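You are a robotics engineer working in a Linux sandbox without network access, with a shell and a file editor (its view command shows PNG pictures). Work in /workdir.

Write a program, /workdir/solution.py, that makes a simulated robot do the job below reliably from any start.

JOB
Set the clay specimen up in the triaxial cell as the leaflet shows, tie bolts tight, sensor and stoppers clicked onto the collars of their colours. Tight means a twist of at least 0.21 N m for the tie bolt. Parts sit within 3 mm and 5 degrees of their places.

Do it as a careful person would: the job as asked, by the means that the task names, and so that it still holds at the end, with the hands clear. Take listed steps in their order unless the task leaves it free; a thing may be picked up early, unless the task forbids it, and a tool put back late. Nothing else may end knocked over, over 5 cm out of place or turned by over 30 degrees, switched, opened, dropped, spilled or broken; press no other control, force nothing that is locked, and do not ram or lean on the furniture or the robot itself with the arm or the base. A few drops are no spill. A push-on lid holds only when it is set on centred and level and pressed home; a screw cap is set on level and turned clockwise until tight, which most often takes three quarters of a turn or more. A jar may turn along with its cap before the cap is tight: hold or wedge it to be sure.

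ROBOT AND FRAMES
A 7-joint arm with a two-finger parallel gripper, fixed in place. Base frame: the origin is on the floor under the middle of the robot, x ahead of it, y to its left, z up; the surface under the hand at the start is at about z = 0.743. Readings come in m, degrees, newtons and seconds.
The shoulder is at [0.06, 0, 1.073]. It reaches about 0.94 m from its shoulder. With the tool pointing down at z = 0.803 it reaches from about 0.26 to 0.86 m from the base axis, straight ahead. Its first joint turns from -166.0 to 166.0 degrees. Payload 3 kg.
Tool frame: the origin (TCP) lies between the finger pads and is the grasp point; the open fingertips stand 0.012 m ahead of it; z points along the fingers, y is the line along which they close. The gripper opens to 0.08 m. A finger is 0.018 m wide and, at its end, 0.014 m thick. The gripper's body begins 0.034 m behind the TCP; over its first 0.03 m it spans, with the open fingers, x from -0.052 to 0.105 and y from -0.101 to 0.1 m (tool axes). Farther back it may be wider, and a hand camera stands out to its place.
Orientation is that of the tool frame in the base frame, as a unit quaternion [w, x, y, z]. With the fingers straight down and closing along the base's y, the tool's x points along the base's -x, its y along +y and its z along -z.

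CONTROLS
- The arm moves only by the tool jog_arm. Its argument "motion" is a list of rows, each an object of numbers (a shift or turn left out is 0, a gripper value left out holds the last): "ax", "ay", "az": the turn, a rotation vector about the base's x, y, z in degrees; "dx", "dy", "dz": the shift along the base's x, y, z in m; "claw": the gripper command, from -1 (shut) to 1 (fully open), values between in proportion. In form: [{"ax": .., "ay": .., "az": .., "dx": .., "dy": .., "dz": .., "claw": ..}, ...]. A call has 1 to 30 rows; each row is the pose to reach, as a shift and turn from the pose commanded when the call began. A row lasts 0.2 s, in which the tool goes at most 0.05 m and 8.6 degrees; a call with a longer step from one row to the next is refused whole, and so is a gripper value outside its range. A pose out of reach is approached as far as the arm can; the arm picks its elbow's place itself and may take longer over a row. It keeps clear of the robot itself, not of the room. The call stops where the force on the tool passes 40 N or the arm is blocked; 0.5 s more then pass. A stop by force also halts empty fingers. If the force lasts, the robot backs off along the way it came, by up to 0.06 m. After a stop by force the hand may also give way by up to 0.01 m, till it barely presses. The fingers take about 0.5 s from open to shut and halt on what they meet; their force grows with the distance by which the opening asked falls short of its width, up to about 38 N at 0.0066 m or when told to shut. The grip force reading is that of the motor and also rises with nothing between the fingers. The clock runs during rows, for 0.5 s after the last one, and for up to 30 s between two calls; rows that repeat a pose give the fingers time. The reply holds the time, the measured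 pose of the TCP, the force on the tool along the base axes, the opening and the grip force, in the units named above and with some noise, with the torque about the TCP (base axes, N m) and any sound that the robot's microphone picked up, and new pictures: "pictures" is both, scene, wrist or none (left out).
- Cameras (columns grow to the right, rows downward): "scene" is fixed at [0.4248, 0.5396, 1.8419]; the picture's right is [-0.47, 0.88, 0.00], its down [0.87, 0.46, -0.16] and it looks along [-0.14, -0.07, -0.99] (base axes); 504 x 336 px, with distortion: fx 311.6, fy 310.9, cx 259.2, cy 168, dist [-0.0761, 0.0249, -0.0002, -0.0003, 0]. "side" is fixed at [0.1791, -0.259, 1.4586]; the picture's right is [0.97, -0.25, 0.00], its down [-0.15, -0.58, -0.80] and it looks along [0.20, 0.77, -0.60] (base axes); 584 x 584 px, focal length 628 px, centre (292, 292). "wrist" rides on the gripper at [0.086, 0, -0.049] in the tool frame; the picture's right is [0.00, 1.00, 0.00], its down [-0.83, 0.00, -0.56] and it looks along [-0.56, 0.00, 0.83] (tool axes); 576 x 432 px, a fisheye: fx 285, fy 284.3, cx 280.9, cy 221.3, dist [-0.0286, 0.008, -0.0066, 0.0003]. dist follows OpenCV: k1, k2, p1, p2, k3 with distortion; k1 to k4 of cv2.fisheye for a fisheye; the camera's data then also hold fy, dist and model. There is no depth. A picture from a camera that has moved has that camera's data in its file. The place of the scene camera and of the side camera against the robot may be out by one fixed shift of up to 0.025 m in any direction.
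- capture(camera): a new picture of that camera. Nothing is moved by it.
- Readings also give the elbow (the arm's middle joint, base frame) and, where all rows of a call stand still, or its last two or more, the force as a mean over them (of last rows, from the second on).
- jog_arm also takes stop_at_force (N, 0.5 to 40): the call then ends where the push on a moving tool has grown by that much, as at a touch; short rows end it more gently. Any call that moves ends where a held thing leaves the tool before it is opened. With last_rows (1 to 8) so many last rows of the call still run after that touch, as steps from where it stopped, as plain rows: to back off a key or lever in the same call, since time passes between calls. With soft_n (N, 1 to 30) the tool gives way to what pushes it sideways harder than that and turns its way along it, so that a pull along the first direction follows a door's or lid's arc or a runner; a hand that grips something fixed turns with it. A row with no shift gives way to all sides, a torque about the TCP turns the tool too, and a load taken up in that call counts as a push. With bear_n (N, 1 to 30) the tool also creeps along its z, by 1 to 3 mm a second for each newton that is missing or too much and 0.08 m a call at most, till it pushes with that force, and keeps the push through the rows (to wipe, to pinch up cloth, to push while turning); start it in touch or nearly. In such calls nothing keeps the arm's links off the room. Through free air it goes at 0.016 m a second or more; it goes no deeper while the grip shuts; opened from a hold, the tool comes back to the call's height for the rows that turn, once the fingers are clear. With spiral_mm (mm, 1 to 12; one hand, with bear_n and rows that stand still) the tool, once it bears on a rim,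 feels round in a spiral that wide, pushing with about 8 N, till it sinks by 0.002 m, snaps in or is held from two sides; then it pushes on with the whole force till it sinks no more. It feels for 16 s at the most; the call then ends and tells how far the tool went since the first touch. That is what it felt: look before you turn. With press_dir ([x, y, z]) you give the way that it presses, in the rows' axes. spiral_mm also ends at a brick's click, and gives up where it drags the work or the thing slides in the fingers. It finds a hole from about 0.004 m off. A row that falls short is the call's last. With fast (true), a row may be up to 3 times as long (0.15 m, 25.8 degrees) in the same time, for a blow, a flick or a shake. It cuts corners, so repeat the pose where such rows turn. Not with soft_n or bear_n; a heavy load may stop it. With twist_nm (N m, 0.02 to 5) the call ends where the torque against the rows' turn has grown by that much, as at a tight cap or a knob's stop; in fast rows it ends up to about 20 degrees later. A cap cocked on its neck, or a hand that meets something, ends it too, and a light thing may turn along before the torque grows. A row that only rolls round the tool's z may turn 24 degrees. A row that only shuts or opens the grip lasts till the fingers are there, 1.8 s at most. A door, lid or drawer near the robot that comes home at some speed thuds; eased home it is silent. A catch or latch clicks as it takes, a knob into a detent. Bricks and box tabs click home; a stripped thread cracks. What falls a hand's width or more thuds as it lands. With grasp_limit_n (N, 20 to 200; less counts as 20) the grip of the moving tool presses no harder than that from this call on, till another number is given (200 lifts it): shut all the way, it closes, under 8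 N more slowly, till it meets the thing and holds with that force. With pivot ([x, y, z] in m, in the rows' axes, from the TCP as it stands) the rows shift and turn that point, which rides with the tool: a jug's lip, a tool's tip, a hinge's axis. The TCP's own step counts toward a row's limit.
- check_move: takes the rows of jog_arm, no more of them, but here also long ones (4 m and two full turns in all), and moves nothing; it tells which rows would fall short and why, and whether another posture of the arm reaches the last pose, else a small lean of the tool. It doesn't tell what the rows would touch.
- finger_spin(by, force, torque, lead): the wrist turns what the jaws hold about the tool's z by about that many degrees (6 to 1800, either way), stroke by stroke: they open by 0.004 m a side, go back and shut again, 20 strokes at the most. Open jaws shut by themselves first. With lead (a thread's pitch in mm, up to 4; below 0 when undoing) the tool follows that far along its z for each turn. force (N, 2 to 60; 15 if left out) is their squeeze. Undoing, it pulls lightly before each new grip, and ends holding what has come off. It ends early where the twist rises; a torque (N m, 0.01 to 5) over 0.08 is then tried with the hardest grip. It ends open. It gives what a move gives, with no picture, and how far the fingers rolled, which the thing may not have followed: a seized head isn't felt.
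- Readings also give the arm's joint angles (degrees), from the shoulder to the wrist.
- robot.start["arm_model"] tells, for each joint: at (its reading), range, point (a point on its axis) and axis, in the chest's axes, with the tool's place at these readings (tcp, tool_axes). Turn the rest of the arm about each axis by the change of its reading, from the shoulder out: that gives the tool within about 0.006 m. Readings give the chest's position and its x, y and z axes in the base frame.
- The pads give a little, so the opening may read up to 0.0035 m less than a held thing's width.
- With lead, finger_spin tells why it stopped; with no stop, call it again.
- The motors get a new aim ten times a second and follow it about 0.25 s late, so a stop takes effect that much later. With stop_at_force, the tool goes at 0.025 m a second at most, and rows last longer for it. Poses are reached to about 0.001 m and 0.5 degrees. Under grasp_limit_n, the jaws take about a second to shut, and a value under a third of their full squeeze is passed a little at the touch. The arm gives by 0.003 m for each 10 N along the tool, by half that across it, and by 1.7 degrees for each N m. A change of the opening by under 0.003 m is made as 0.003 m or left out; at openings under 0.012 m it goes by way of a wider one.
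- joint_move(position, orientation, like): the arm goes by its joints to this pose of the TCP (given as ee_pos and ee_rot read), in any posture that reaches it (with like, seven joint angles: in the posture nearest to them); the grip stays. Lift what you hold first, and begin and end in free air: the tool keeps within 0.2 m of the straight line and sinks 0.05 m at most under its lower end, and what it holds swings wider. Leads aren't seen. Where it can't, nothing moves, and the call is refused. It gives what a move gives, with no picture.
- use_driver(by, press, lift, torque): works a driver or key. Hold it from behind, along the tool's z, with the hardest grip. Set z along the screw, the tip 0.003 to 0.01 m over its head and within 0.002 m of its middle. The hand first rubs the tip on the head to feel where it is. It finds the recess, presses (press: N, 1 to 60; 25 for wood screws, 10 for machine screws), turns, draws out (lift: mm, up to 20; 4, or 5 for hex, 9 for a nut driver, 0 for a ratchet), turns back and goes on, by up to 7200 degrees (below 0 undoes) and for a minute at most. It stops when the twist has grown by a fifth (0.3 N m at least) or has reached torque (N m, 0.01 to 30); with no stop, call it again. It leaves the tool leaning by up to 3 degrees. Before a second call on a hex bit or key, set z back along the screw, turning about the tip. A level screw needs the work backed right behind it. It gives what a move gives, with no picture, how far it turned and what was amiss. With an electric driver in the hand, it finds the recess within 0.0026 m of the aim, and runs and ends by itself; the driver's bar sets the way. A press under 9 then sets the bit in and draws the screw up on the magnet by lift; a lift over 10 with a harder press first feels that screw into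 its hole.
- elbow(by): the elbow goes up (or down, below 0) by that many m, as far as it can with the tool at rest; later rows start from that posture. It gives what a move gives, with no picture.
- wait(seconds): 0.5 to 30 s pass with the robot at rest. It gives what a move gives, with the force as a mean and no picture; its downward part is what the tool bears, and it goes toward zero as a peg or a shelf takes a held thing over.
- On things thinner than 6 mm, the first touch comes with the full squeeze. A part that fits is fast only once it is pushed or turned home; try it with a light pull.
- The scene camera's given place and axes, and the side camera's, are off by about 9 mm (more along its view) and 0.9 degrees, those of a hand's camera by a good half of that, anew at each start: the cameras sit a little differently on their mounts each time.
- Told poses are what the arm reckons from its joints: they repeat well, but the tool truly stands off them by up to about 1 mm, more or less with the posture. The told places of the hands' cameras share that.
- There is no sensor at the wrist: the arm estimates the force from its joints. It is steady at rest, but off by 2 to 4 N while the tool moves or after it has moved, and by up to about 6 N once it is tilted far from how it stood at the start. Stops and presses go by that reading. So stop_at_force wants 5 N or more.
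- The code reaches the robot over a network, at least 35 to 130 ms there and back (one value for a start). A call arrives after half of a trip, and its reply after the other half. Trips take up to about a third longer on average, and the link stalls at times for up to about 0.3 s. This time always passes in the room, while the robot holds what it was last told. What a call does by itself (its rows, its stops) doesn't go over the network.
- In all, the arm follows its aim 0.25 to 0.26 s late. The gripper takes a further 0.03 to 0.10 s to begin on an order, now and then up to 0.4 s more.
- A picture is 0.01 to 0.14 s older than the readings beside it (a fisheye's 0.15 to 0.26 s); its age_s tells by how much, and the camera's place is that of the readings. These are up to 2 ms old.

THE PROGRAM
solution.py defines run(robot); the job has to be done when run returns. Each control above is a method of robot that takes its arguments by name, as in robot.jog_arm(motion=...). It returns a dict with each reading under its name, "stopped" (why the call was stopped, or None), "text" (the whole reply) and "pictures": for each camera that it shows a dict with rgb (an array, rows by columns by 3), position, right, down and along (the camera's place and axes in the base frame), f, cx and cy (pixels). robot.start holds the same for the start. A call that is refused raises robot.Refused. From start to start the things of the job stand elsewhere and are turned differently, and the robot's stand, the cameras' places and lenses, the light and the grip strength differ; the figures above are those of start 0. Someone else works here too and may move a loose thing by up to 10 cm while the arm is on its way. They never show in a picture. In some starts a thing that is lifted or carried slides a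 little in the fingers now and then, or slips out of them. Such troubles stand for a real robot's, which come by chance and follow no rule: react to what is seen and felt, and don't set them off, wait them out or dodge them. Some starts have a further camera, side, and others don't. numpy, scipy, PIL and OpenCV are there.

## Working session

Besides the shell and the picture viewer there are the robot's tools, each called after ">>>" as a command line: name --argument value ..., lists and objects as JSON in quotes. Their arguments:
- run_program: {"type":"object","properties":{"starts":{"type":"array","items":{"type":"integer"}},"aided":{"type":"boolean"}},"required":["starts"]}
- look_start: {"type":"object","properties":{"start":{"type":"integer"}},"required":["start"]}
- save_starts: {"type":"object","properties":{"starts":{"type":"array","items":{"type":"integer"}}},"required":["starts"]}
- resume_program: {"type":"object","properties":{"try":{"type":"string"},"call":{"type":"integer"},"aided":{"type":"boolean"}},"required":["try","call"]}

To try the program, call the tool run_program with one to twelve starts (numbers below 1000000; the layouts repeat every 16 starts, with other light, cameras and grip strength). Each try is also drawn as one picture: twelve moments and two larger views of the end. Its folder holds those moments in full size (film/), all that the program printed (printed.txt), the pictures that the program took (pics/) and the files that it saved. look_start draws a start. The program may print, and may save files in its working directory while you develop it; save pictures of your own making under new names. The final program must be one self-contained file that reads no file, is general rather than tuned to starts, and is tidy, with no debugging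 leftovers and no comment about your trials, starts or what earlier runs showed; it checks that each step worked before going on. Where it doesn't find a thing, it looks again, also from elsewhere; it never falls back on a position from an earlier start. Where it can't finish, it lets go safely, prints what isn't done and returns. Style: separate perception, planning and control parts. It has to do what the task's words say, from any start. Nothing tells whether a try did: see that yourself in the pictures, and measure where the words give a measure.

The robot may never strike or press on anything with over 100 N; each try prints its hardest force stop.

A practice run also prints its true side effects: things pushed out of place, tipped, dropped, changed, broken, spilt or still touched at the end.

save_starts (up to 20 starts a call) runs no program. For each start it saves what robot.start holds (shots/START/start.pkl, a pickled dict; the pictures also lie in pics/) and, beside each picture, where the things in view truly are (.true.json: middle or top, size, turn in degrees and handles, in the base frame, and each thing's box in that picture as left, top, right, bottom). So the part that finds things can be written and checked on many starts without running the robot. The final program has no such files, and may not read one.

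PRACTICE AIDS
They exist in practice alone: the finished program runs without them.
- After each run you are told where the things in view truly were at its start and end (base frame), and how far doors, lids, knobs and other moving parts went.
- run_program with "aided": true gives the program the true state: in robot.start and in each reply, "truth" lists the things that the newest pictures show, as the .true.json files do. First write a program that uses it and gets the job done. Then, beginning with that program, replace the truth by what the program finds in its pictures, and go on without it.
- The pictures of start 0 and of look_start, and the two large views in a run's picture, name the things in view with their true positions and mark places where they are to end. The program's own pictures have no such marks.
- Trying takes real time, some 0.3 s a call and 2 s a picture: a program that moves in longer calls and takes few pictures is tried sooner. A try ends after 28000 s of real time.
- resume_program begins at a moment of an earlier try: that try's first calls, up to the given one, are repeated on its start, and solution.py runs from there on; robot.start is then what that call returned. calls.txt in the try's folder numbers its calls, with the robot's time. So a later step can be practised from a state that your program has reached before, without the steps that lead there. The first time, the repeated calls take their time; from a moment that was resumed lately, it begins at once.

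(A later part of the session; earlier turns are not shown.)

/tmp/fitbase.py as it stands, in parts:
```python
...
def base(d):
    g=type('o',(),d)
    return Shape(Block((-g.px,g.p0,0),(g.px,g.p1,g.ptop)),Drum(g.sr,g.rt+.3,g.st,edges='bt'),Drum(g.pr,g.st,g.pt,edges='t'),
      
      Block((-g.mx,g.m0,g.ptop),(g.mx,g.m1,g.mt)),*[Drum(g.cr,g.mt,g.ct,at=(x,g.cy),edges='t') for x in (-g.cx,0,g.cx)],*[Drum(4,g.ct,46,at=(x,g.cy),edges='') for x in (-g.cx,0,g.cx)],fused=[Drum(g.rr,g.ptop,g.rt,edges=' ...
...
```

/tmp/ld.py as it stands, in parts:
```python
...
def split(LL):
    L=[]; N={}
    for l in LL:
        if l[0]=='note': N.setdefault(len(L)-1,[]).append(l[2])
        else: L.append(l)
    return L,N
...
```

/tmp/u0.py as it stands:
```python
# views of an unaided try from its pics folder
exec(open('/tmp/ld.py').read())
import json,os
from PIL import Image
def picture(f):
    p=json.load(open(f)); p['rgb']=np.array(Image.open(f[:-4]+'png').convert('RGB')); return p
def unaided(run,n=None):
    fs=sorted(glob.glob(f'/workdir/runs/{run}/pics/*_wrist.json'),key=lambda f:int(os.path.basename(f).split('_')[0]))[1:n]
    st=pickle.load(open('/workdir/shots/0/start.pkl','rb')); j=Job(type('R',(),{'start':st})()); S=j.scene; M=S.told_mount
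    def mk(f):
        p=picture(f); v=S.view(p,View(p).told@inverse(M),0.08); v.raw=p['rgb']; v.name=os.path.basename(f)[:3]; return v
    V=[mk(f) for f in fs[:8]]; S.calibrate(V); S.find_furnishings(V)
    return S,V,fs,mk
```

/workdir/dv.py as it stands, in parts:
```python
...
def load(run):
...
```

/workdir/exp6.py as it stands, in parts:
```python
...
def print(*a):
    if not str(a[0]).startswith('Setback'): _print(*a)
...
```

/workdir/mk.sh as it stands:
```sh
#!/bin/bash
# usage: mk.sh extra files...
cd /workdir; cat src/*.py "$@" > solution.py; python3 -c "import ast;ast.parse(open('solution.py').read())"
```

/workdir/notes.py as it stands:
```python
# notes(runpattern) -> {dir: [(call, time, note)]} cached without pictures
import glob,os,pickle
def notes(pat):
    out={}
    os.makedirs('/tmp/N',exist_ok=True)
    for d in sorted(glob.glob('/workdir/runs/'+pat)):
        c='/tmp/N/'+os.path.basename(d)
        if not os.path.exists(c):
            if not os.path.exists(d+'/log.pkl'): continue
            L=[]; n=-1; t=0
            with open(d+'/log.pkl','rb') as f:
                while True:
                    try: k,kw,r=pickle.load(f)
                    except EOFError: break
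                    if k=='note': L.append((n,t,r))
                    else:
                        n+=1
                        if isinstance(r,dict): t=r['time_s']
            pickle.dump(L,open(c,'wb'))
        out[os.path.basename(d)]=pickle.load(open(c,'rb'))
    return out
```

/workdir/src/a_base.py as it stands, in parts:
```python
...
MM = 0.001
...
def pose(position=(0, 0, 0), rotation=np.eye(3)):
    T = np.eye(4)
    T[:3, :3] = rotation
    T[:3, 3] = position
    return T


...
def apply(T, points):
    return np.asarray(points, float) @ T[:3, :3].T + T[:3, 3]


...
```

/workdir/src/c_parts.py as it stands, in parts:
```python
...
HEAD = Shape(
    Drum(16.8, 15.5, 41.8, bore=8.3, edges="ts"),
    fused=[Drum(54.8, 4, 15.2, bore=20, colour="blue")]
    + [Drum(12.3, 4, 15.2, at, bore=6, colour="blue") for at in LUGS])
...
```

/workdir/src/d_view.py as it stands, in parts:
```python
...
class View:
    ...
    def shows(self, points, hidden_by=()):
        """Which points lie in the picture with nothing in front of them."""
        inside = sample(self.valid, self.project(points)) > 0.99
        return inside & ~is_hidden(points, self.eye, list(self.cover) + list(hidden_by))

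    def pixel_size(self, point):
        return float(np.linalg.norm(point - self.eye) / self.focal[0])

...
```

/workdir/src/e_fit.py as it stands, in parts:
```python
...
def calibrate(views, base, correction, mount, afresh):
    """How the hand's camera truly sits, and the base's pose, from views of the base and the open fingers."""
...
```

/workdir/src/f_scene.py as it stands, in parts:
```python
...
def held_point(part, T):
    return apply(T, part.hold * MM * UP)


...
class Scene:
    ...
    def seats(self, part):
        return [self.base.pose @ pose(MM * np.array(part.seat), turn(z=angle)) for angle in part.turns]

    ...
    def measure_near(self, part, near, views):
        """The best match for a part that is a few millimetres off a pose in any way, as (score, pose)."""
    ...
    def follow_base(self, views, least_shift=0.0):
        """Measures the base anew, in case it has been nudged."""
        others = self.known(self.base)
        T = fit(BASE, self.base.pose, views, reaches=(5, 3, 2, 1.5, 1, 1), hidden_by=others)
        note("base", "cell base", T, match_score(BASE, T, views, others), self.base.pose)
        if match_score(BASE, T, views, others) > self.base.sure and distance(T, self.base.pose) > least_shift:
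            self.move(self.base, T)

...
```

```bash
cd /workdir && ls -d runs/0{2[4-9],30}*/log.pkl | wc -l; (timeout 560 python3 jolt.py 24,28 > /tmp/j1.txt 2>&1 & timeout 560 python3 jolt.py 29,30 > /tmp/j2.txt 2>&1; wait); cat /tmp/j1.txt /tmp/j2.txt | sed "s/'//g" | cut -c1-330
```

```text
58
024_start32 {d0: 2.1, s: 0.7, d1: 0.5, p: 0.7} 
024_start33 {d0: 0.7, s: 1.8, d1: 2.4, p: 2.4} 
024_start34 {d0: 1.2, s: 1.1, d1: 1.1, p: 0.7} 
024_start35 {d0: 0.7, s: 0.7, d1: 0.5, p: 1.5} 
024_start36 {d0: 1.7, s: 1.7, d1: 0.3, p: 1.2} 262 set the tie bolt 1 in: p[2 1] | 446 tighten tie bolt 2 to : d0[-2 -1]
024_start37 {d0: 0.7, s: 0.7, d1: 1.9, p: 1.2} 
024_start38 {d0: 1.0, s: 1.0, d1: 2.2, p: 1.0} 
024_start39 {d0: 1.2, s: 1.1, d1: 1.1, p: 1.1} 
028_start60 False 
028_start61 {d0: 1.8, s: 0.5, d1: 0.5, p: 0.7} 
028_start62 False 
028_start63 {d0: 0.7, s: 0.9, d1: 1.8, p: 0.7} 
028_start64 {d0: 0.7, s: 0.7, d1: 1.1, p: 1.7} 
028_start65 {d0: 0.5, s: 0.7, d1: 0.5, p: 1.5} 
028_start66 False 
028_start67 {d0: 0.9, s: 0.7, d1: 0.7, p: 1.5} 
029_start60 {d0: 0.7, s: 0.3, d1: 0.7, p: 1.1} 
029_start62 {d0: 0.3, s: 1.1, d1: 1.1, p: 1.1} 
029_start66 {d0: 0.3, s: 0.7, d1: 1.2, p: 1.2} 
029_start68 {d0: 1.2, s: 1.2, d1: 1.1, p: 1.1} 
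029_start69 {d0: 1.3, s: 1.3, d1: 1.7, p: 0.3} 
029_start70 {d0: 1.1, s: 0.3, d1: 0.3, p: 0.7} 
029_start71 {d0: 0.0, s: 1.0, d1: 1.4, p: 2.2} 
029_start72 {d0: 0.3, s: 1.7, d1: 1.2, p: 0.7} 
030_start60 {d0: 0.3, s: 0.3, d1: 0.3, p: 1.1} 
030_start73 {d0: 0.7, s: 0.7, d1: 1.8, p: 0.9} 667 set the pressure senso: s[ 0 -2]
030_start74 {d0: 0.7, s: 1.5, d1: 2.1, p: 0.7} 
030_start75 {d0: 0.7, s: 0.5, d1: 0.5, p: 0.5} 
030_start76 {d0: 1.2, s: 1.2, d1: 1.2, p: 1.3} 
030_start77 {d0: 1.1, s: 1.1, d1: 0.7, p: 0.7} 
030_start78 {d0: 1.4, s: 1.0, d1: 1.4, p: 1.0} 
030_start79 {d0: 1.3, s: 1.1, d1: 1.3, p: 0.3} 
```

```bash
cd /workdir && cat > /tmp/w5.py <<'E'
exec(open('/tmp/u0.py').read())
S,V,fs,mk=unaided(sys.argv[1]); F={int(os.path.basename(f).split('_')[0]):f for f in fs}
B=S.base.pose
for p in S.parts[:6]: p.pose=S.seats(p)[0]
H=[(HEAD,S.parts[5].pose)]; o=[]
for n in F:
    if n<int(sys.argv[2]): continue
    v=mk(F[n]); pt=apply(B,(0,0,.128))
    if v.shows(pt[None],H)[0]: o.append('%d(%.1f)'%(n,v.pixel_size(pt)/MM))
print(*o)
E
python3 /tmp/w5.py 036_start104 295; sed -n 425,535p runs/036_start104/calls.txt | awk '{if ($4!="jog_arm" && $4!="joint_move") print $1, $2-p, $4; p=$2}'; ls runs/036_start104/film
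```

```text
306(1.2) 350(1.4) 535(0.8) 610(1.5) 629(0.7) 632(0.7) 634(0.7) 637(0.7) 651(0.9) 655(1.2) 674(0.7) 678(0.7) 681(0.7) 747(0.7) 761(0.9)
431 12.2 finger_spin
439 21.5 finger_spin
447 11.7 finger_spin
454 12.5 finger_spin
462 31.6 finger_spin
470 12.2 finger_spin
00_0s.png
01_69s.png
02_113s.png
03_176s.png
04_252s.png
05_392s.png
06_548s.png
07_822s.png
08_1010s.png
09_1330s.png
10_1554s.png
11_1860s.png
```

```bash
cd /workdir && python3 /tmp/w2.py 036_start104 306 350 535 610 629 651 674 761; awk '{if ($4!="jog_arm" && $4!="joint_move") printf "%s:%s ", $1, $2-p; p=$2}' runs/036_start104/calls.txt
```

```text
383:67.4 387:66.5 391:35 399:69.6 403:66.2 407:34.1 415:67.5 419:63.6 423:34.6 431:12.2 439:21.5 447:11.7 454:12.5 462:31.6 470:12.2 
```

View /workdir/tmp/a.png

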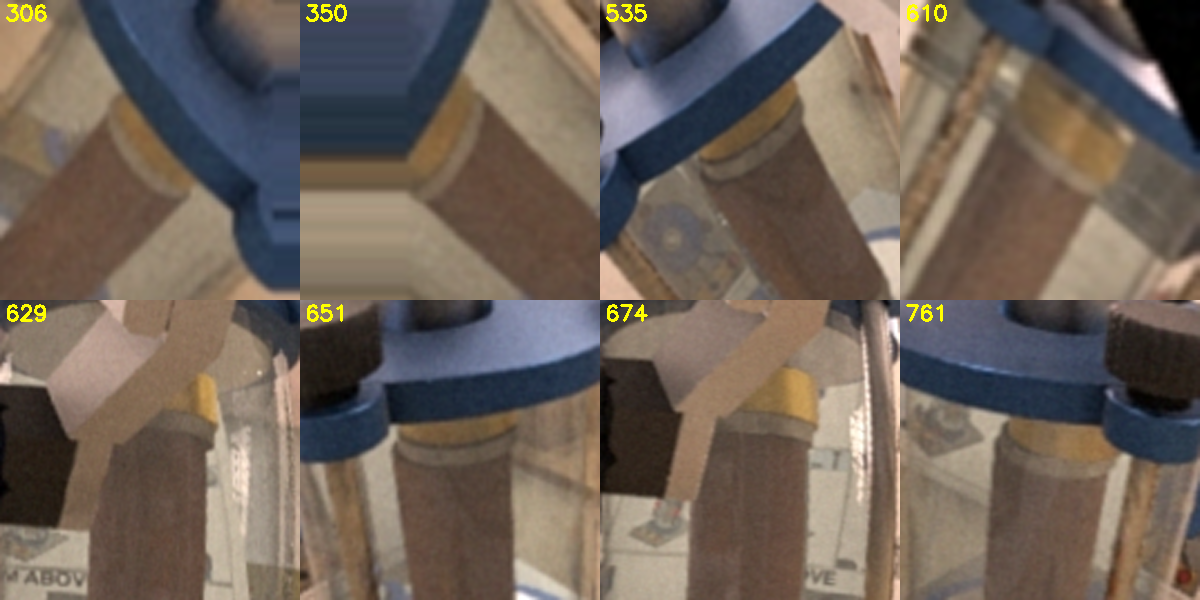

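```bash
cd /workdir && cat rec.py && ./mk.sh rec.py
```

```text
# ---- development recorder ----
import pickle as _pk, time as _tm, traceback as _tb
class _Rec:
    def __init__(s,robot):
        s._r=robot; s.Refused=robot.Refused; s.start=robot.start; s._f=open('log.pkl','wb'); s._n=0; s._w('start',{},robot.start)
    def _w(s,name,kw,r):
        if isinstance(r,dict):
            r=dict(r)
            if r.get('pictures'):
                r['pictures']={c:dict(p,rgb=cv2.imencode('.png',p['rgb'],[cv2.IMWRITE_PNG_COMPRESSION,1])[1]) for c,p in r['pictures'].items()}
        _pk.dump((name,kw,r),s._f); s._f.flush()
    def __getattr__(s,name):
        f=getattr(s._r,name)
        def call(**kw):
            try: r=f(**kw)
            except s.Refused as e:
                s._w(name,kw,str(e)); raise
            s._w(name,kw,r); return r
        return call
_R=[None]
def note(kind,name,T,*rest):
    _R[0]._w('note',{},(kind,name,T,tuple(str(x) if isinstance(x,Grasp) else x for x in rest),_tm.process_time()))
_run=run
def run(robot):
    t=_tm.time(); c=_tm.process_time()
    _R[0]=_Rec(robot)
    try: _run(_R[0])
    except Exception as e:
        open('crash.txt','w').write(_tb.format_exc()); print('CRASH',repr(e)[:150],_tb.extract_tb(e.__traceback__)[-1].name)
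    finally: print('real',round(_tm.time()-t),'cpu',round(_tm.process_time()-c))
def _dump(j):
    S=j.scene; l=lambda T:None if T is None else np.asarray(T).tolist()
    return dict(things={t.name:(l(t.pose),getattr(t.carrier,'name',None),l(getattr(t,'seat',None)),l(t.last_seen),getattr(t,'seated',False)) for t in S.things},mount=l(S.told_mount),C=l(S.correction),held=S.held and S.held.name,grip=l(S.grip),
      spots=l(S.spots),torques=list(j.torques.values()),bench=float(S.bench))
def _restore(j,st):
    S=j.scene; N={t.name:t for t in S.things}; a=lambda T:None if T is None else np.array(T)
    for n,(T,c,seat,*more) in st['things'].items():
        N[n].pose=a(T); N[n].carrier=N.get(c)
        if more: N[n].last_seen=a(more[0])
        if isinstance(N[n],Part):
            if more: N[n].seated=more[1]
            if N[n].seat is None: N[n].seat=seat
    S.told_mounts=[a(st['mount'])]*50; S.correction=a(st['C']); S.held=N.get(st['held']); S.grip=a(st['grip'])
    S.spots=[np.r_[x[:2],0.74] for x in st.get('spots',[])]+([S.holder.pose[:3,3]] if S.holder.pose is not None else []); S.bench=st.get('bench') or S.base.pose[2,3]
    j.torques=dict(zip(j.torques,st.get('torques',[0,0,0])))
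    return N
if 'STATE' in globals():
    _init=Job.__init__
    def _i(s,robot):
        if not robot.start.get('pictures'): robot.start['pictures']=robot.capture(camera='wrist')['pictures']
        _init(s,robot); _restore(s,STATE)
    Job.__init__=_i
```

>>> run_program --starts '[104,97,99]' --aided true

```text
start 104: the program ran to its end; ended at 1793 s after 659 calls; force stops 0; side effects: none; picture: runs/037_start104/film.png
truly, at the start (base frame, m): porous disc middle [0.58, 0.483, 0.762], turned 43.0 degrees; clay specimen middle [0.156, 0.564, 0.775], turned -145.0 degrees; porous disc middle [0.631, 0.428, 0.762], turned 43.0 degrees; top platen middle [0.109, 0.62, 0.745], turned 157.0 degrees; cell wall middle [0.233, 0.684, 0.802], turned -78.0 degrees; cell head middle [0.106, 0.83, 0.758], turned 17.0 degrees; loading piston middle [0.26, 0.467, 0.781], turned 43.0 degrees; steel ball middle [0.678, 0.376, 0.769], turned 43.0 degrees; tie bolt middle [0.645, 0.509, 0.835], turned 43.0 degrees; tie bolt middle [0.686, 0.464, 0.835], turned 43.0 degrees; tie bolt middle [0.726, 0.42, 0.835], turned 42.0 degrees; blue stopper middle [0.478, 0.238, 0.748], turned -6.0 degrees; pressure sensor middle [0.392, 0.294, 0.748], turned -169.0 degrees; red stopper middle [0.377, 0.418, 0.748], turned 95.0 degrees
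truly, at the end (base frame, m): porous disc middle [0.374, 0.584, 0.785], turned -170.0 degrees; clay specimen middle [0.373, 0.583, 0.826], turned -123.0 degrees; porous disc middle [0.373, 0.583, 0.867], turned -110.0 degrees; top platen middle [0.374, 0.583, 0.878], turned -42.0 degrees; cell wall middle [0.373, 0.584, 0.833], turned 81.0 degrees; cell head middle [0.38, 0.59, 0.915], turned -51.0 degrees; loading piston middle [0.373, 0.584, 0.931], turned 10.0 degrees; steel ball middle [0.373, 0.583, 0.981], turned -10.0 degrees; tie bolt middle [0.42, 0.624, 0.844], turned -95.0 degrees; tie bolt middle [0.315, 0.606, 0.843], turned 19.0 degrees; tie bolt middle [0.383, 0.523, 0.843], turned 79.0 degrees; blue stopper middle [0.262, 0.557, 0.788], turned -126.0 degrees; pressure sensor middle [0.294, 0.519, 0.795], turned -95.0 degrees; red stopper middle [0.326, 0.48, 0.788], turned -65.0 degrees; cell base middle [0.356, 0.57, 0.76], turned -50.0 degrees
The cell is set up.
real 1620 cpu 184

start 97: the program ran to its end; ended at 2039 s after 796 calls; force stops 0; side effects: none; picture: runs/037_start97/film.png
truly, at the start (base frame, m): porous disc middle [0.746, -0.217, 0.757], turned -11.0 degrees; clay specimen middle [0.599, 0.224, 0.77], turned 172.0 degrees; porous disc middle [0.732, -0.29, 0.757], turned -11.0 degrees; top platen middle [0.844, 0.339, 0.74], turned -160.0 degrees; cell wall middle [0.784, 0.209, 0.797], turned 156.0 degrees; cell head middle [0.64, 0.355, 0.753], turned 91.0 degrees; loading piston middle [0.513, -0.183, 0.777], turned 55.0 degrees; steel ball middle [0.718, -0.359, 0.764], turned -11.0 degrees; tie bolt middle [0.805, -0.254, 0.83], turned -11.0 degrees; tie bolt middle [0.794, -0.313,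 0.83], turned -11.0 degrees; tie bolt middle [0.782, -0.372, 0.83], turned -11.0 degrees; blue stopper middle [0.54, -0.006, 0.743], turned 63.0 degrees; pressure sensor middle [0.496, -0.266, 0.743], turned 0.0 degrees; red stopper middle [0.661, -0.172, 0.743], turned 151.0 degrees
truly, at the end (base frame, m): porous disc middle [0.736, 0.023, 0.78], turned -161.0 degrees; clay specimen middle [0.735, 0.024, 0.821], turned -46.0 degrees; porous disc middle [0.734, 0.024, 0.862], turned -157.0 degrees; top platen middle [0.735, 0.023, 0.873], turned -18.0 degrees; cell wall middle [0.734, 0.024, 0.828], turned 105.0 degrees; cell head middle [0.728, 0.016, 0.91], turned 143.0 degrees; loading piston middle [0.734, 0.023, 0.926], turned 5.0 degrees; steel ball middle [0.735, 0.022, 0.977], turned 175.0 degrees; tie bolt middle [0.796, 0.016, 0.839], turned 101.0 degrees; tie bolt middle [0.71, 0.08, 0.839], turned 59.0 degrees; tie bolt middle [0.697, -0.026, 0.839], turned 74.0 degrees; blue stopper middle [0.639, 0.085, 0.783], turned 109.0 degrees; pressure sensor middle [0.633, 0.036, 0.79], turned -153.0 degrees; red stopper middle [0.627, -0.014, 0.783], turned -100.0 degrees; cell base middle [0.713, 0.026, 0.755], turned -97.0 degrees
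Setback while trying to set the tie bolt 2 in: the tie bolt 2 does not sit right.
Setback while trying to set the blue stopper in: the blue stopper slipped out of the fingers.
The cell is set up.
real 1876 cpu 219

start 99: the program ran to its end; ended at 1858 s after 694 calls; force stops 1, the hardest at 52 N; side effects: none; picture: runs/037_start99/film.png
truly, at the start (base frame, m): porous disc middle [0.565, 0.464, 0.771], turned 40.0 degrees; clay specimen middle [0.274, 0.433, 0.783], turned 114.0 degrees; porous disc middle [0.613, 0.407, 0.771], turned 40.0 degrees; top platen middle [0.203, 0.649, 0.753], turned -148.0 degrees; cell wall middle [0.265, 0.731, 0.81], turned -135.0 degrees; cell head middle [0.114, 0.84, 0.766], turned -143.0 degrees; loading piston middle [0.428, 0.413, 0.79], turned 75.0 degrees; steel ball middle [0.658, 0.353, 0.778], turned 40.0 degrees; tie bolt middle [0.631, 0.487, 0.844], turned 40.0 degrees; tie bolt middle [0.67, 0.441, 0.844], turned 40.0 degrees; tie bolt middle [0.708, 0.395, 0.844], turned 40.0 degrees; blue stopper middle [0.455, 0.342, 0.756], turned 55.0 degrees; pressure sensor middle [0.362, 0.311, 0.756], turned 167.0 degrees; red stopper middle [0.481, 0.204, 0.756], turned 83.0 degrees
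truly, at the end (base frame, m): porous disc middle [0.378, 0.583, 0.794], turned -179.0 degrees; clay specimen middle [0.377, 0.583, 0.835], turned -175.0 degrees; porous disc middle [0.377, 0.583, 0.876], turned -106.0 degrees; top platen middle [0.376, 0.583, 0.887], turned 31.0 degrees; cell wall middle [0.377, 0.583, 0.841], turned -34.0 degrees; cell head middle [0.379, 0.574, 0.923], turned -167.0 degrees; loading piston middle [0.377, 0.583, 0.939], turned -151.0 degrees; steel ball middle [0.378, 0.583, 0.99], turned 49.0 degrees; tie bolt middle [0.422, 0.626, 0.852], turned 66.0 degrees; tie bolt middle [0.317, 0.601, 0.852], turned 55.0 degrees; tie bolt middle [0.392, 0.523, 0.852], turned 130.0 degrees; blue stopper middle [0.269, 0.549, 0.797], turned -91.0 degrees; pressure sensor middle [0.303, 0.513, 0.804], turned -91.0 degrees; red stopper middle [0.338, 0.477, 0.797], turned -60.0 degrees; cell base middle [0.361, 0.568, 0.768], turned -46.0 degrees
Setback while trying to set the blue stopper in: the arm was stopped: stopped in row 2: the force on the tool passed its limit at 52 N (the readings are from after the stop); the commanded pose is now the measured one.
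Setback while trying to check the cell: the blue stopper slipped out of the fingers.
The cell is set up.
real 1656 cpu 191
```

```bash
cd /workdir; for d in runs/03[4-7]_*; do echo -n "${d#runs/} "; awk '{if ($4=="finger_spin") printf "%d ", $2-p; p=$2}' $d/calls.txt; echo; done; cat r.sh; python3 - <<'E'
exec(open('/workdir/notes.py').read())
for c,t,n in notes('037_start99')['037_start99']:
    if n[0] in('setback','down','click','step','pick','set') and 'blue' in str(n[1])+str(n[3])[:100]: print(c,n[0],n[1],str(n[3])[:110] if n[0]!='step' else '')
E
```

```text
034_start80 67 63 34 63 71 46 67 62 33 12 12 12 12 39 13 
034_start81 66 65 34 65 63 34 65 62 24 12 12 12 12 42 61 
034_start82 70 65 36 70 67 35 59 66 47 12 12 12 12 12 13 
034_start83 68 63 37 71 66 35 63 67 33 12 12 12 50 12 12 
034_start84 68 59 44 68 62 31 65 60 44 13 12 11 74 40 13 
034_start85 67 67 35 69 64 35 64 66 35 11 12 11 11 12 11 
034_start86 69 65 35 59 68 47 70 63 45 11 12 12 11 13 26 
034_start87 59 66 47 70 65 34 70 65 34 12 21 12 11 21 33 
034_start88 67 66 36 72 63 35 65 67 55 11 12 12 11 12 12 
034_start89 69 64 32 67 65 36 63 65 32 12 12 12 13 59 40 
034_start90 64 67 36 63 63 24 58 68 43 12 21 11 13 21 11 
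034_start91 66 64 33 67 65 31 60 67 45 50 21 14 25 21 42 
035_start123458 66 69 35 64 64 35 67 61 32 13 12 13 12 24 34 
035_start141421 66 66 51 59 66 38 67 68 36 11 13 11 12 12 13 
035_start271828 60 67 56 70 66 31 69 67 34 12 12 12 53 15 49 
035_start31416 65 67 48 68 64 36 70 67 34 11 12 12 12 21 12 
035_start412310 64 65 34 63 63 34 11 70 66 35 12 11 35 28 12 12 
035_start577215 66 64 34 63 59 58 64 72 46 11 12 12 11 13 26 
035_start693147 63 65 37 69 66 33 69 68 33 12 22 13 60 21 12 
035_start866025 70 67 33 70 65 36 65 64 33 12 12 12 12 22 12 
035_start92 61 67 49 70 65 34 66 67 34 12 12 13 12 12 12 
035_start93 69 66 35 70 64 33 70 67 35 12 12 12 17 12 12 
035_start94 66 66 34 67 63 24 68 67 33 11 21 13 58 65 62 
035_start95 
036_start100 72 66 38 70 63 35 71 65 34 12 21 12 51 13 12 
036_start101 69 64 35 71 65 33 69 65 33 14 12 12 24 22 11 
036_start102 68 66 35 63 64 33 70 66 35 12 12 26 27 12 64 
036_start103 59 65 49 69 64 32 69 66 35 12 12 12 34 22 34 
036_start104 67 66 35 69 66 34 67 63 34 12 21 11 12 31 12 
036_start105 70 72 37 70 67 35 70 61 33 12 11 12 24 12 13 
036_start106 69 67 34 65 65 31 70 65 32 12 12 13 34 21 12 
036_start95 70 63 35 63 59 62 63 70 47 12 21 12 12 22 26 
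036_start96 70 66 35 59 59 61 65 66 45 12 12 12 12 12 12 
036_start97 60 66 49 70 66 33 69 62 33 34 12 12 41 34 27 
036_start98 71 65 35 69 68 34 71 65 34 12 12 12 12 11 12 
036_start99 
037_start104 70 65 33 66 65 35 67 64 34 11 12 12 11 13 12 
037_start97 70 66 38 69 65 37 66 65 24 12 12 12 13 72 13 
037_start99 70 65 35 62 61 57 70 66 33 12 12 12 13 12 11 
#!/bin/bash
# r.sh RUN:start from to [filters]
r=$1; a=$2; b=$3; shift 3
python3 /workdir/rep.py $r "$@" | awk -v a=$a -v b=$b '$1>=a && $1<=b' | grep -v 'watch.* 0\.[3-9]' | sed -e 's/ c[0-9]* / /; s/Grasp(//; s/, side=0//; s/, by_ends=False)//; s/porous //; s/  */ /g; s/\[ /[/g; s/\([0-9]\)\.\([] ]\)/\1\2/g' | cut -c1-${W:-160}
534 step set the blue stopper in 
537 pick blue stopper ('Grasp(yaw=54.1257539132137, pitch=0, hold=27, side=0, by_ends=False, shift=(0, 0, 0), roll=0.0, skew=0.0, co
547 set blue stopper (None,)
553 setback set the blue stopper in ('the arm was stopped: stopped in row 2: the force on the tool passed its limit at 52 N (the readings are from
555 setback check the cell ('the blue stopper slipped out of the fingers',)
569 step set the blue stopper in 
572 pick blue stopper ('Grasp(yaw=39.48602455113463, pitch=-48, hold=27, side=0, by_ends=False, shift=(0, 0, 0), roll=0.0, skew=0.0,
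583 set blue stopper (array([ 105.,   36.,  -31.,  121.,  145.,   18., -131.]),)
597 down blue stopper (array([-0.5,  0.2,  1.3]), True, [-1.8, -0.1, -0.6])
598 click blue stopper (np.float64(807.8), [-1.9, 0.4, 5.6], None)
599 click blue stopper (np.float64(806.8), [-5.7, -2.6, 12.3], 'snap')
```

```bash
cd /workdir && cat calls.py | head -20; W=200 ./r.sh 37:99 534 556; python3 calls.py 37:99 545-555 | cut -c1-200
```

```text
import sys
from dv import *
a=sys.argv[1].split(':'); d=[d for d in runs(int(a[0])) if len(a)==1 or d.endswith('start'+a[1])][0]
L=[l for l in load(d) if l[0]!='note']
skip=('chest','elbow','time_s','joints allow','ee_rot')
for s in sys.argv[2:]:
    s=[int(x) for x in s.split('-')]
    for n in range(s[0],min(s[-1]+1,len(L))):
        k,kw,r=L[n]; kw=dict(kw)
        if 'motion' in kw: kw['motion']=(len(kw['motion']),{a:round(b,4) for a,b in kw['motion'][-1].items() if abs(b)>(0.2 if a[0]=='a' else 1e-4)})
        for x in ('like','position'):
            if x in kw: kw[x]=np.round(kw[x],0 if x=='like' else 3).tolist()
        kw.pop('orientation',None)
        print(n,k,kw,'->',r if isinstance(r,str) else '; '.join(l for l in r['text'].split('\n') if not l.startswith(skip))[:520])
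534 t1578 base cell base err [1.5 -0.8 0.6] tilt 0.0/0 yaw 0.1 0.847 moved [-0.2 0.1 -0 ] 0.0
534 t1578 seat steel ball err [-0.2 -0.3 -0.4] tilt 0.0/0 0.572 [0 0 0] 0
534 t1578 step set the blue stopper in 
537 t1583 pick blue stopper yaw=54.1257539132137, pitch=0, hold=27, by_ends=False, shift=(0, 0, 0), roll=0.0, skew=0.0, cost [41 30 0 132 -0 18 -13]
540 t1587 confirm blue stopper err [-0.3 -0.3 0.4] tilt 90.0/90 0.71
542 t1591 confirm blue stopper err [-0.4 -0.5 0.3] tilt 90.0/90 0.723
544 t1594 gap blue stopper 0.0206 40.6
545 t1595 in hand blue stopper err [-0.2 -1 -0.7] tilt 90.0/90 -1 moved [0.3 0.4 -0 ] 0.0
547 t1597 grip blue stopper 41 41.2 80.8 [-0 0 -0.1] 0.13
547 t1597 grip blue stopper 41 41.4 80.8 [0 0 -0.1] 0.198
547 t1597 grip blue stopper 41 41.7 80.8 [-1.2 -0 0.4] 0.723
547 t1597 in hand blue stopper err [-0.5 -0.3 -0.9] tilt 90.0/90 0.71 moved [0 0 -0] 0.1
547 t1597 set blue stopper None
547 t1597 park blue stopper [0.47 0.31 0.76] [37 33 0 127 0 20 -183]
550 t1608 grip blue stopper 16.1 20.7 152 [-0 -0 0.1] 4.66
550 t1608 grip blue stopper 16.1 21.8 152 [0.5 -0.3 3.1] 8.82
550 t1608 grip blue stopper 16.1 25.5 152 [4.3 0.1 1.8] 10.5
550 t1608 in hand blue stopper err [-8.4 -7.7 16.7] tilt 90.0/134 -0.0456 moved [-0 -0 0] 0.0
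552 t1610 grip blue stopper -11.1 33.9 223 [-0 0 0.1] 4.89
552 t1610 grip blue stopper 33.9 27.4 223 [0.5 -0.3 3.8] 6.25
552 t1610 grip blue stopper 33.9 -13.2 223 [9.5 -0.2 7.5] 2.27
552 t1610 in hand blue stopper err [-8.5 -8.4 17.9] tilt 85.0/133 0.0654 moved [0 -0 -0.1] 4.9
553 STOP jog_arm stopped in row 2: the force on the tool passed its limit at 52 N (the readings are from after the stop); the commanded pose is now the measured one
553 t1612 setback set the blue stopper in the arm was stopped: stopped in row 2: the force on the tool passed its limit at 52 N (the readings are from a
553 t1612 step check the cell 
553 t1612 park blue stopper [0.47 0.31 0.76] [37 33 -0 123 -0 28 -182]
555 STOP joint_move the held thing left the tool; the commanded pose is now the measured one
555 t1618 setback check the cell the blue stopper slipped out of the fingers
555 t1618 step check the cell 
545 jog_arm {'motion': (2, {}), 'pictures': 'wrist'} -> ee_pos: [0.4502, 0.3354, 0.7594]; ft_force: [-1.8, -1.9, -1.0]; mean force: [-1.76, -1.83, -0.97]; wrist_torque: [0.28, -0.05, -0.15]; finger_ga
546 jog_arm {'motion': (2, {'dz': 0.015})} -> ee_pos: [0.4496, 0.335, 0.7745]; ft_force: [-1.0, -0.5, 0.6]; wrist_torque: [0.11, -0.01, -0.25]; finger_gap: 0.0206; gripper_force: 41.1; joint angles: [
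547 jog_arm {'motion': (2, {}), 'pictures': 'wrist'} -> ee_pos: [0.4498, 0.3352, 0.7744]; ft_force: [-1.1, -0.5, 0.7]; mean force: [-1.05, -0.55, 0.75]; wrist_torque: [0.13, 0.0, -0.27]; finger_gap: 0
548 jog_arm {'motion': (2, {'dz': 0.02})} -> ee_pos: [0.4504, 0.3352, 0.7943]; ft_force: [0.2, -0.7, 0.0]; wrist_torque: [0.11, 0.08, -0.33]; finger_gap: 0.0206; gripper_force: 40.9; joint angles: [40
549 joint_move {'position': [0.493, 0.329, 0.785], 'like': [37.0, 29.0, 0.0, 128.0, 0.0, 23.0, -183.0]} -> ee_pos: [0.4928, 0.3294, 0.7851]; ft_force: [-0.8, -0.5, 0.8]; wrist_torque: [0.12, -0.06, -0
550 jog_arm {'motion': (2, {}), 'pictures': 'wrist'} -> ee_pos: [0.4928, 0.3294, 0.7851]; ft_force: [-0.7, -0.5, 0.8]; mean force: [-0.69, -0.52, 0.8]; wrist_torque: [0.13, -0.06, -0.21]; finger_gap: 
551 jog_arm {'motion': (1, {'dx': -0.0002, 'dy': -0.0002, 'dz': -0.0073, 'ax': -0.2226})} -> ee_pos: [0.4923, 0.3297, 0.7848]; ft_force: [-3.8, -1.4, 15.6]; wrist_torque: [0.11, 0.0, -0.21]; finger_ga
552 jog_arm {'motion': (2, {}), 'pictures': 'wrist'} -> ee_pos: [0.4926, 0.3299, 0.7848]; ft_force: [-4.4, -1.4, 15.8]; mean force: [-4.71, -1.63, 15.88]; wrist_torque: [0.09, 0.03, -0.21]; finger_gap
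553 jog_arm {'motion': (2, {'dx': 0.0003, 'dy': -0.0007, 'dz': -0.0152, 'ax': -3.096, 'ay': 3.8999, 'az': -0.4417})} -> ee_pos: [0.4946, 0.3304, 0.7827]; ft_force: [-2.9, -0.9, 3.7]; wrist_torque: [-0
554 jog_arm {'motion': (1, {'dz': 0.01})} -> ee_pos: [0.4941, 0.3305, 0.7925]; ft_force: [-0.8, -0.1, -0.4]; wrist_torque: [0.05, 0.02, -0.15]; finger_gap: 0.0185; gripper_force: 0.1; joint angles: [3
555 joint_move {'position': [0.493, 0.329, 0.785], 'like': [37.0, 30.0, -0.0, 124.0, -0.0, 30.0, -182.0]} -> ee_pos: [0.4942, 0.3307, 0.7926]; ft_force: [-1.3, -0.5, 0.5]; wrist_torque: [0.2, -0.08, -
```

```bash
cd /workdir && cat > solution.py <<'E'
def run(robot):
    for cam in ("wrist", "scene"):
        r = robot.capture(camera=cam)
        print(cam, [(x["name"][-6:], x["centre"], x["yaw"]) for x in r["truth"] if x["name"] in "porous disc,clay specimen,top platen,cell base"])
E
```

```text
(no output)
```

>>> resume_program --try "036_start104" --call 425 --aided true

```text
start 104: the program ran to its end; ended at 1303 s after 2 calls; force stops 0; side effects: none; picture: runs/038_start104/film.png
truly, at the start (base frame, m): porous disc middle [0.58, 0.483, 0.762], turned 43.0 degrees; clay specimen middle [0.156, 0.564, 0.775], turned -145.0 degrees; porous disc middle [0.631, 0.428, 0.762], turned 43.0 degrees; top platen middle [0.109, 0.62, 0.745], turned 157.0 degrees; cell wall middle [0.233, 0.684, 0.802], turned -78.0 degrees; cell head middle [0.106, 0.83, 0.758], turned 17.0 degrees; loading piston middle [0.26, 0.467, 0.781], turned 43.0 degrees; steel ball middle [0.678, 0.376, 0.769], turned 43.0 degrees; tie bolt middle [0.645, 0.509, 0.835], turned 43.0 degrees; tie bolt middle [0.686, 0.464, 0.835], turned 43.0 degrees; tie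 bolt middle [0.726, 0.42, 0.835], turned 42.0 degrees; blue stopper middle [0.478, 0.238, 0.748], turned -6.0 degrees; pressure sensor middle [0.392, 0.294, 0.748], turned -169.0 degrees; red stopper middle [0.377, 0.418, 0.748], turned 95.0 degrees
truly, at the end (base frame, m): porous disc middle [0.374, 0.583, 0.785], turned -99.0 degrees; clay specimen middle [0.374, 0.583, 0.826], turned -123.0 degrees; porous disc middle [0.376, 0.58, 0.867], turned -113.0 degrees; top platen middle [0.378, 0.58, 0.878], turned 134.0 degrees; cell wall middle [0.373, 0.585, 0.833], turned -127.0 degrees; cell head middle [0.38, 0.59, 0.915], turned -50.0 degrees; loading piston middle [0.26, 0.467, 0.781], turned 43.0 degrees; steel ball middle [0.678, 0.376, 0.769], turned 42.0 degrees; tie bolt middle [0.421, 0.623, 0.844], turned -67.0 degrees; tie bolt middle [0.315, 0.606, 0.843], turned 60.0 degrees; tie bolt middle [0.383, 0.523, 0.843], turned 86.0 degrees; blue stopper middle [0.478, 0.238, 0.748], turned -6.0 degrees; pressure sensor middle [0.392, 0.294, 0.748], turned -169.0 degrees; red stopper middle [0.377, 0.418, 0.748], turned 95.0 degrees; cell base middle [0.356, 0.57, 0.76], turned -51.0 degrees; leaflet middle [0.447, 0.814, 0.869], turned -50.0 degrees
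wrist [('s disc', [0.374, 0.583, 0.785], -99.0), ('ecimen', [0.374, 0.583, 0.826], -123.0), ('s disc', [0.376, 0.58, 0.867], -113.0), ('platen', [0.378, 0.58, 0.878], 134.0), ('l base', [0.356, 0.57, 0.76], -51.0)]
scene [('s disc', [0.374, 0.583, 0.785], -99.0), ('ecimen', [0.374, 0.583, 0.826], -123.0), ('s disc', [0.376, 0.58, 0.867], -113.0), ('platen', [0.378, 0.58, 0.878], 134.0), ('l base', [0.356, 0.57, 0.76], -51.0)]
```

>>> resume_program --try "036_start104" --call 382 --aided true

```text
start 104: the program ran to its end; ended at 755 s after 2 calls; force stops 0; side effects: none; picture: runs/039_start104/film.png
truly, at the start (base frame, m): porous disc middle [0.58, 0.483, 0.762], turned 43.0 degrees; clay specimen middle [0.156, 0.564, 0.775], turned -145.0 degrees; porous disc middle [0.631, 0.428, 0.762], turned 43.0 degrees; top platen middle [0.109, 0.62, 0.745], turned 157.0 degrees; cell wall middle [0.233, 0.684, 0.802], turned -78.0 degrees; cell head middle [0.106, 0.83, 0.758], turned 17.0 degrees; loading piston middle [0.26, 0.467, 0.781], turned 43.0 degrees; steel ball middle [0.678, 0.376, 0.769], turned 43.0 degrees; tie bolt middle [0.645, 0.509, 0.835], turned 43.0 degrees; tie bolt middle [0.686, 0.464, 0.835], turned 43.0 degrees; tie bolt middle [0.726, 0.42, 0.835], turned 42.0 degrees; blue stopper middle [0.478, 0.238, 0.748], turned -6.0 degrees; pressure sensor middle [0.392, 0.294, 0.748], turned -169.0 degrees; red stopper middle [0.377, 0.418, 0.748], turned 95.0 degrees
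truly, at the end (base frame, m): porous disc middle [0.374, 0.583, 0.785], turned -99.0 degrees; clay specimen middle [0.374, 0.583, 0.826], turned -123.0 degrees; porous disc middle [0.375, 0.581, 0.867], turned -113.0 degrees; top platen middle [0.377, 0.581, 0.878], turned 135.0 degrees; cell wall middle [0.373, 0.585, 0.833], turned -127.0 degrees; cell head middle [0.38, 0.59, 0.915], turned -50.0 degrees; loading piston middle [0.26, 0.467, 0.781], turned 43.0 degrees; steel ball middle [0.678, 0.376, 0.769], turned 42.0 degrees; tie bolt middle [0.421, 0.624, 0.851], turned -60.0 degrees; tie bolt middle [0.315, 0.606, 0.851], turned 53.0 degrees; tie bolt middle [0.383, 0.523, 0.851], turned 93.0 degrees; blue stopper middle [0.478, 0.238, 0.748], turned -6.0 degrees; pressure sensor middle [0.392, 0.294, 0.748], turned -169.0 degrees; red stopper middle [0.377, 0.418, 0.748], turned 95.0 degrees; cell base middle [0.356, 0.57, 0.76], turned -51.0 degrees; leaflet middle [0.447, 0.814, 0.869], turned -50.0 degrees
wrist [('s disc', [0.374, 0.583, 0.785], -99.0), ('ecimen', [0.374, 0.583, 0.826], -123.0), ('s disc', [0.375, 0.581, 0.867], -113.0), ('platen', [0.377, 0.581, 0.878], 135.0), ('l base', [0.356, 0.57, 0.76], -51.0)]
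scene [('s disc', [0.374, 0.583, 0.785], -99.0), ('ecimen', [0.374, 0.583, 0.826], -123.0), ('s disc', [0.375, 0.581, 0.867], -113.0), ('platen', [0.377, 0.581, 0.878], 135.0), ('l base', [0.356, 0.57, 0.76], -51.0)]
```

```bash
cd /workdir; sed -n 262,383p runs/036_start104/calls.txt | awk '{printf "%s%s:%.1f ", $1, substr($4,3,1), $2-p; p=$2}'
```

```text
262i:508.6 263i:2.0 264g:1.0 265i:7.5 266g:1.0 267i:5.3 268g:1.0 269g:1.7 270i:3.3 271g:1.0 272g:2.4 273g:1.0 274g:1.0 275g:1.6 276g:1.1 277g:2.1 278g:1.0 279g:1.8 280i:2.0 281i:1.3 282i:1.2 283i:3.7 284i:3.9 285g:1.0 286g:1.6 287g:1.1 288g:1.7 289g:1.0 290g:2.0 291g:3.2 292g:0.8 293g:6.6 294g:2.6 295g:1.6 296g:1.5 297g:1.8 298i:7.0 299g:1.0 300i:3.2 301g:1.1 302i:4.2 303g:1.1 304i:7.3 305g:1.0 306i:4.9 307g:1.1 308g:1.6 309i:3.1 310g:1.0 311g:2.4 312g:1.0 313g:1.0 314g:1.6 315g:1.0 316g:1.9 317g:1.1 318g:1.8 319i:2.0 320i:1.3 321i:1.2 322i:2.3 323i:1.2 324g:1.8 325g:1.8 326g:1.0 327g:2.0 328g:1.0 329g:2.3 330g:3.2 331g:0.8 332g:6.4 333g:2.9 334g:2.1 335g:1.4 336g:1.7 337i:1.0 338g:1.1 339i:3.1 340g:1.1 341i:3.3 342g:1.1 343i:3.1 344g:1.0 345i:5.4 346g:1.0 347g:1.6 348i:3.2 349g:1.0 350g:2.3 351g:1.0 352g:0.9 353g:1.6 354g:1.1 355g:1.8 356g:1.1 357g:1.7 358i:2.0 359i:1.3 360i:1.3 361i:1.6 362g:1.0 363g:1.6 364g:1.1 365g:1.8 366g:1.0 367g:1.8 368g:3.2 369g:0.9 370g:6.3 371g:3.0 372g:1.6 373g:1.4 374g:1.7 375i:2.9 376g:1.0 377i:3.2 378g:1.0 379g:1.9 380i:1.8 381g:1.0 382g:2.3 383n:67.4 
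```

```bash
cd /workdir && cat > /tmp/w6.py <<'E'
exec(open('/tmp/u0.py').read())
S,V,fs,mk=unaided(sys.argv[1]); F={int(os.path.basename(f).split('_')[0]):f for f in fs}
a,b=map(int,sys.argv[2:4])
S.calibrate([mk(F[n]) for n in F if a<=n<=b]); print(S.base.pose[:3,3].round(4))
for k,arg in enumerate(sys.argv[4:]):
    vs=[mk(F[int(n)]) for n in arg.split(',')]
    for p in S.parts[:k+1]: p.pose,p.carrier=S.seats(p)[0],S.base
    S.follow_base(vs,0.5*MM); o=[]
    for p in S.parts[:min(k+1,4)]:
        sc,T=S.measure_near(p,p.pose,vs); o.append('%s %.2f %s'%(p.name[:5],sc,((held_point(p,T)-held_point(p,p.pose))/MM).round(1)))
    print(arg,S.base.pose[:2,3].round(4),*o)
E
python3 /tmp/w6.py 036_start104 60 75 134,136 167,169 201,204 234,236 266,268
```

```text
[0.373 0.583 0.738]
134,136 [0.373 0.583] lower 0.92 [ 0.3 -0.7  0. ]
167,169 [0.373 0.583] lower 0.34 [-4.2 -4.7 -1. ] clay  0.85 [ 0.1 -0.4  0.3]
201,204 [0.373 0.583] lower 0.28 [-5.2 -5.7  3.2] clay  0.87 [-0.  -0.2 -1. ] upper 0.82 [ 0.1 -1.7  0.5]
234,236 [0.373 0.583] lower 0.27 [-5.7 -6.3  5.6] clay  0.88 [ 0.  -0.4 -1. ] upper 0.04 [-6.  -6.3  3.4] top p 0.88 [ 1.3 -0.8  0.4]
266,268 [0.373 0.583] lower 0.17 [-3.1 -3.8 -0.8] clay  0.88 [ 0.1 -0.5 -2.4] upper 0.16 [-4.8 -5.3  1.8] top p 0.90 [ 1.4 -0.9  0.4]
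```

```bash
cd /workdir && cat > /tmp/j3.py <<'E'
exec(open('/tmp/ld.py').read())
import os
os.makedirs('/tmp/J',exist_ok=True)
ds=sorted(d for d in glob.glob('/workdir/runs/0*') if int(os.path.basename(d)[:3]) in (16,17,18,19,20,21,22,24,28,29,30,37) and os.path.exists(d+'/log.pkl'))
for d in ds[int(sys.argv[1])::2]:
  n=-1; step=''; out=[]
  with open(d+'/log.pkl','rb') as f:
    while True:
      try: k,kw,r=pickle.load(f)
      except Exception: break
      if k=='note':
        if r[0]=='step': step=r[1]
        if r[0] in('seat','base','cal'): out.append((n,0,'note',r))
        continue
      n+=1
      if isinstance(r,dict) and r.get('truth'): out.append((n,r['time_s'],step,[(x['name'],x['centre'],x['yaw'],x.get('tilt')) for x in r['truth']]))
  pickle.dump(out,open('/tmp/J/'+os.path.basename(d),'wb'))
E
for i in 0 1; do timeout 570 python3 /tmp/j3.py $i & done; wait; ls /tmp/J | wc -l
cat > /tmp/j4.py <<'E'
import pickle,glob,sys,numpy as np,os
def series(f):
    R=[r for r in pickle.load(open(f,'rb')) if r[2]!='note']; S={}; o=None
    for n,t,step,X in R:
        for name,c,yaw,tilt in X:
            if name=='cell base': o=np.array(c)+.0212*np.array([-np.sin(np.radians(yaw)),np.cos(np.radians(yaw)),0]); S.setdefault('b',[]).append((n,t,step,np.round(np.r_[np.array(c)*1000,yaw]).astype(int)))
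        if o is None: continue
        for name,c,yaw,tilt in X:
            d=(np.array(c)-o)*1000
            for k,z in (('d0',25),('s',66),('d1',107),('p',118)):
                if name in 'porous disc,clay specimen,top platen' and np.hypot(*d[:2])<15 and abs(d[2]-z)<1.6: S.setdefault(k,[]).append((n,t,step,np.round(np.r_[np.array(c)*1000,yaw]).astype(int)))
    return S
if __name__=='__main__':
  own={'d0':'lower','s':'specimen','d1':'upper','p':'platen'}
  for f in sorted(glob.glob('/tmp/J/*')):
    S=series(f)
    for k,s in S.items():
        if k=='b': continue
        s=[x for x in s if own[k] not in x[2]]
        if len(s)<5: continue
        A=np.array([x[3] for x in s])
        if np.ptp(A[:,:2],axis=0).max()>=2:
            ch=[(b[0],b[2][4:22],b[3]-s[0][3]) for a,b in zip(s,s[1:]) if (a[3]!=b[3])[:2].any()]
            print(os.path.basename(f),k,len(ch),' | '.join('%d %s %d,%d y%d'%(n,st,*v[[0,1,3]]) for n,st,v in ch[:7]))
E
python3 /tmp/j4.py | cut -c1-260
```

```text
55
020_start1 s 4 190 the top platen in 1,0 y0 | 191 the top platen in 0,0 y0 | 372 ten tie bolt 2 to  0,-1 y0 | 415 ten tie bolt 3 to  0,-2 y-1
020_start1 d1 4 190 the top platen in 0,1 y0 | 191 the top platen in 0,0 y0 | 380 ten tie bolt 3 to  0,-1 y0 | 415 ten tie bolt 3 to  -1,-2 y0
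020_start1 p 2 384 ten tie bolt 3 to  0,-1 y0 | 415 ten tie bolt 3 to  0,-2 y0
020_start6 d0 1 333 the cell wall in 11,-2 y-2
020_start6 s 1 333 the cell wall in 7,-3 y-3
020_start6 d1 2 179 the top platen in 0,-1 y0 | 333 the cell wall in -2,1 y1
020_start6 p 1 333 the cell wall in 6,1 y1
021_start2 p 1 187 the cell wall in 2,1 y4
021_start5 d0 7 106 the clay specimen  0,1 y0 | 290 the tie bolt 1 in -1,1 y0 | 429 ten tie bolt 1 to  0,1 y0 | 441 ten tie bolt 2 to  -1,1 y0 | 449 ten tie bolt 2 to  -2,1 y0 | 458 ten tie bolt 3 to  -1,1 y0 | 525 the steel ball in -2,1 y0
022_start11 s 8 189 the top platen in 0,1 y0 | 295 the tie bolt 1 in 0,0 y1 | 335 the tie bolt 2 in 0,1 y0 | 378 the tie bolt 3 in 0,-1 y0 | 418 ten tie bolt 2 to  0,0 y0 | 448 ten tie bolt 3 to  0,-1 y0 | 467 ten tie bolt 2 to  0,0 y0
022_start11 d1 12 189 the top platen in 0,1 y0 | 190 the top platen in 0,0 y0 | 335 the tie bolt 2 in 0,1 y0 | 378 the tie bolt 3 in 0,-1 y0 | 394 ten tie bolt 1 to  -1,-1 y0 | 429 ten tie bolt 2 to  -1,0 y0 | 448 ten tie bolt 3 to  -1,-1 y0
022_start11 p 7 378 the tie bolt 3 in -1,-1 y-1 | 455 ten tie bolt 1 to  -1,-2 y-1 | 463 ten tie bolt 2 to  -1,-1 y-1 | 610 the steel ball in -1,-2 y0 | 611 the steel ball in -1,-1 y0 | 821 the blue stopper i -1,-2 y0 | 1321 the pressure senso 0,-2 y0
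022_start13 d0 4 330 the tie bolt 1 in 1,-1 y1 | 372 the tie bolt 2 in 2,0 y1 | 420 the tie bolt 2 in 1,0 y1 | 507 ten tie bolt 3 to  1,-1 y1
022_start13 s 3 330 the tie bolt 1 in 3,-4 y-2 | 335 the tie bolt 1 in 3,-3 y-2 | 507 ten tie bolt 3 to  3,-4 y-2
022_start13 d1 8 199 the top platen in 1,0 y0 | 330 the tie bolt 1 in 2,-4 y-2 | 335 the tie bolt 1 in 2,-3 y-1 | 372 the tie bolt 2 in 3,-3 y-2 | 459 the tie bolt 3 in 2,-3 y-2 | 475 ten tie bolt 1 to  3,-3 y-2 | 495 ten tie bolt 2 to  3,-4 y-2
022_start13 p 5 297 the tie bolt 1 in 0,1 y0 | 330 the tie bolt 1 in 1,-3 y0 | 420 the tie bolt 2 in 1,-2 y-1 | 459 the tie bolt 3 in 1,-3 y-1 | 511 ten tie bolt 3 to  1,-4 y0
022_start6 s 3 169 the upper porous d 1,0 y0 | 447 ten tie bolt 2 to  2,0 y0 | 454 ten tie bolt 3 to  1,0 y0
024_start35 p 6 144 the upper porous d 0,1 y-1 | 182 the cell wall in 0,0 y138 | 367 ten tie bolt 1 to  1,0 y138 | 383 ten tie bolt 2 to  0,0 y138 | 390 ten tie bolt 3 to  0,-1 y138 | 394 ten tie bolt 3 to  1,-1 y138
024_start36 d0 3 262 the tie bolt 1 in -1,-1 y-1 | 446 ten tie bolt 2 to  -2,-1 y0 | 454 ten tie bolt 3 to  -2,-2 y0
024_start36 p 2 262 the tie bolt 1 in 2,1 y0 | 446 ten tie bolt 2 to  1,1 y0
030_start73 s 2 385 the tie bolt 3 in 0,-1 y0 | 667 the pressure senso 0,-2 y0
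```

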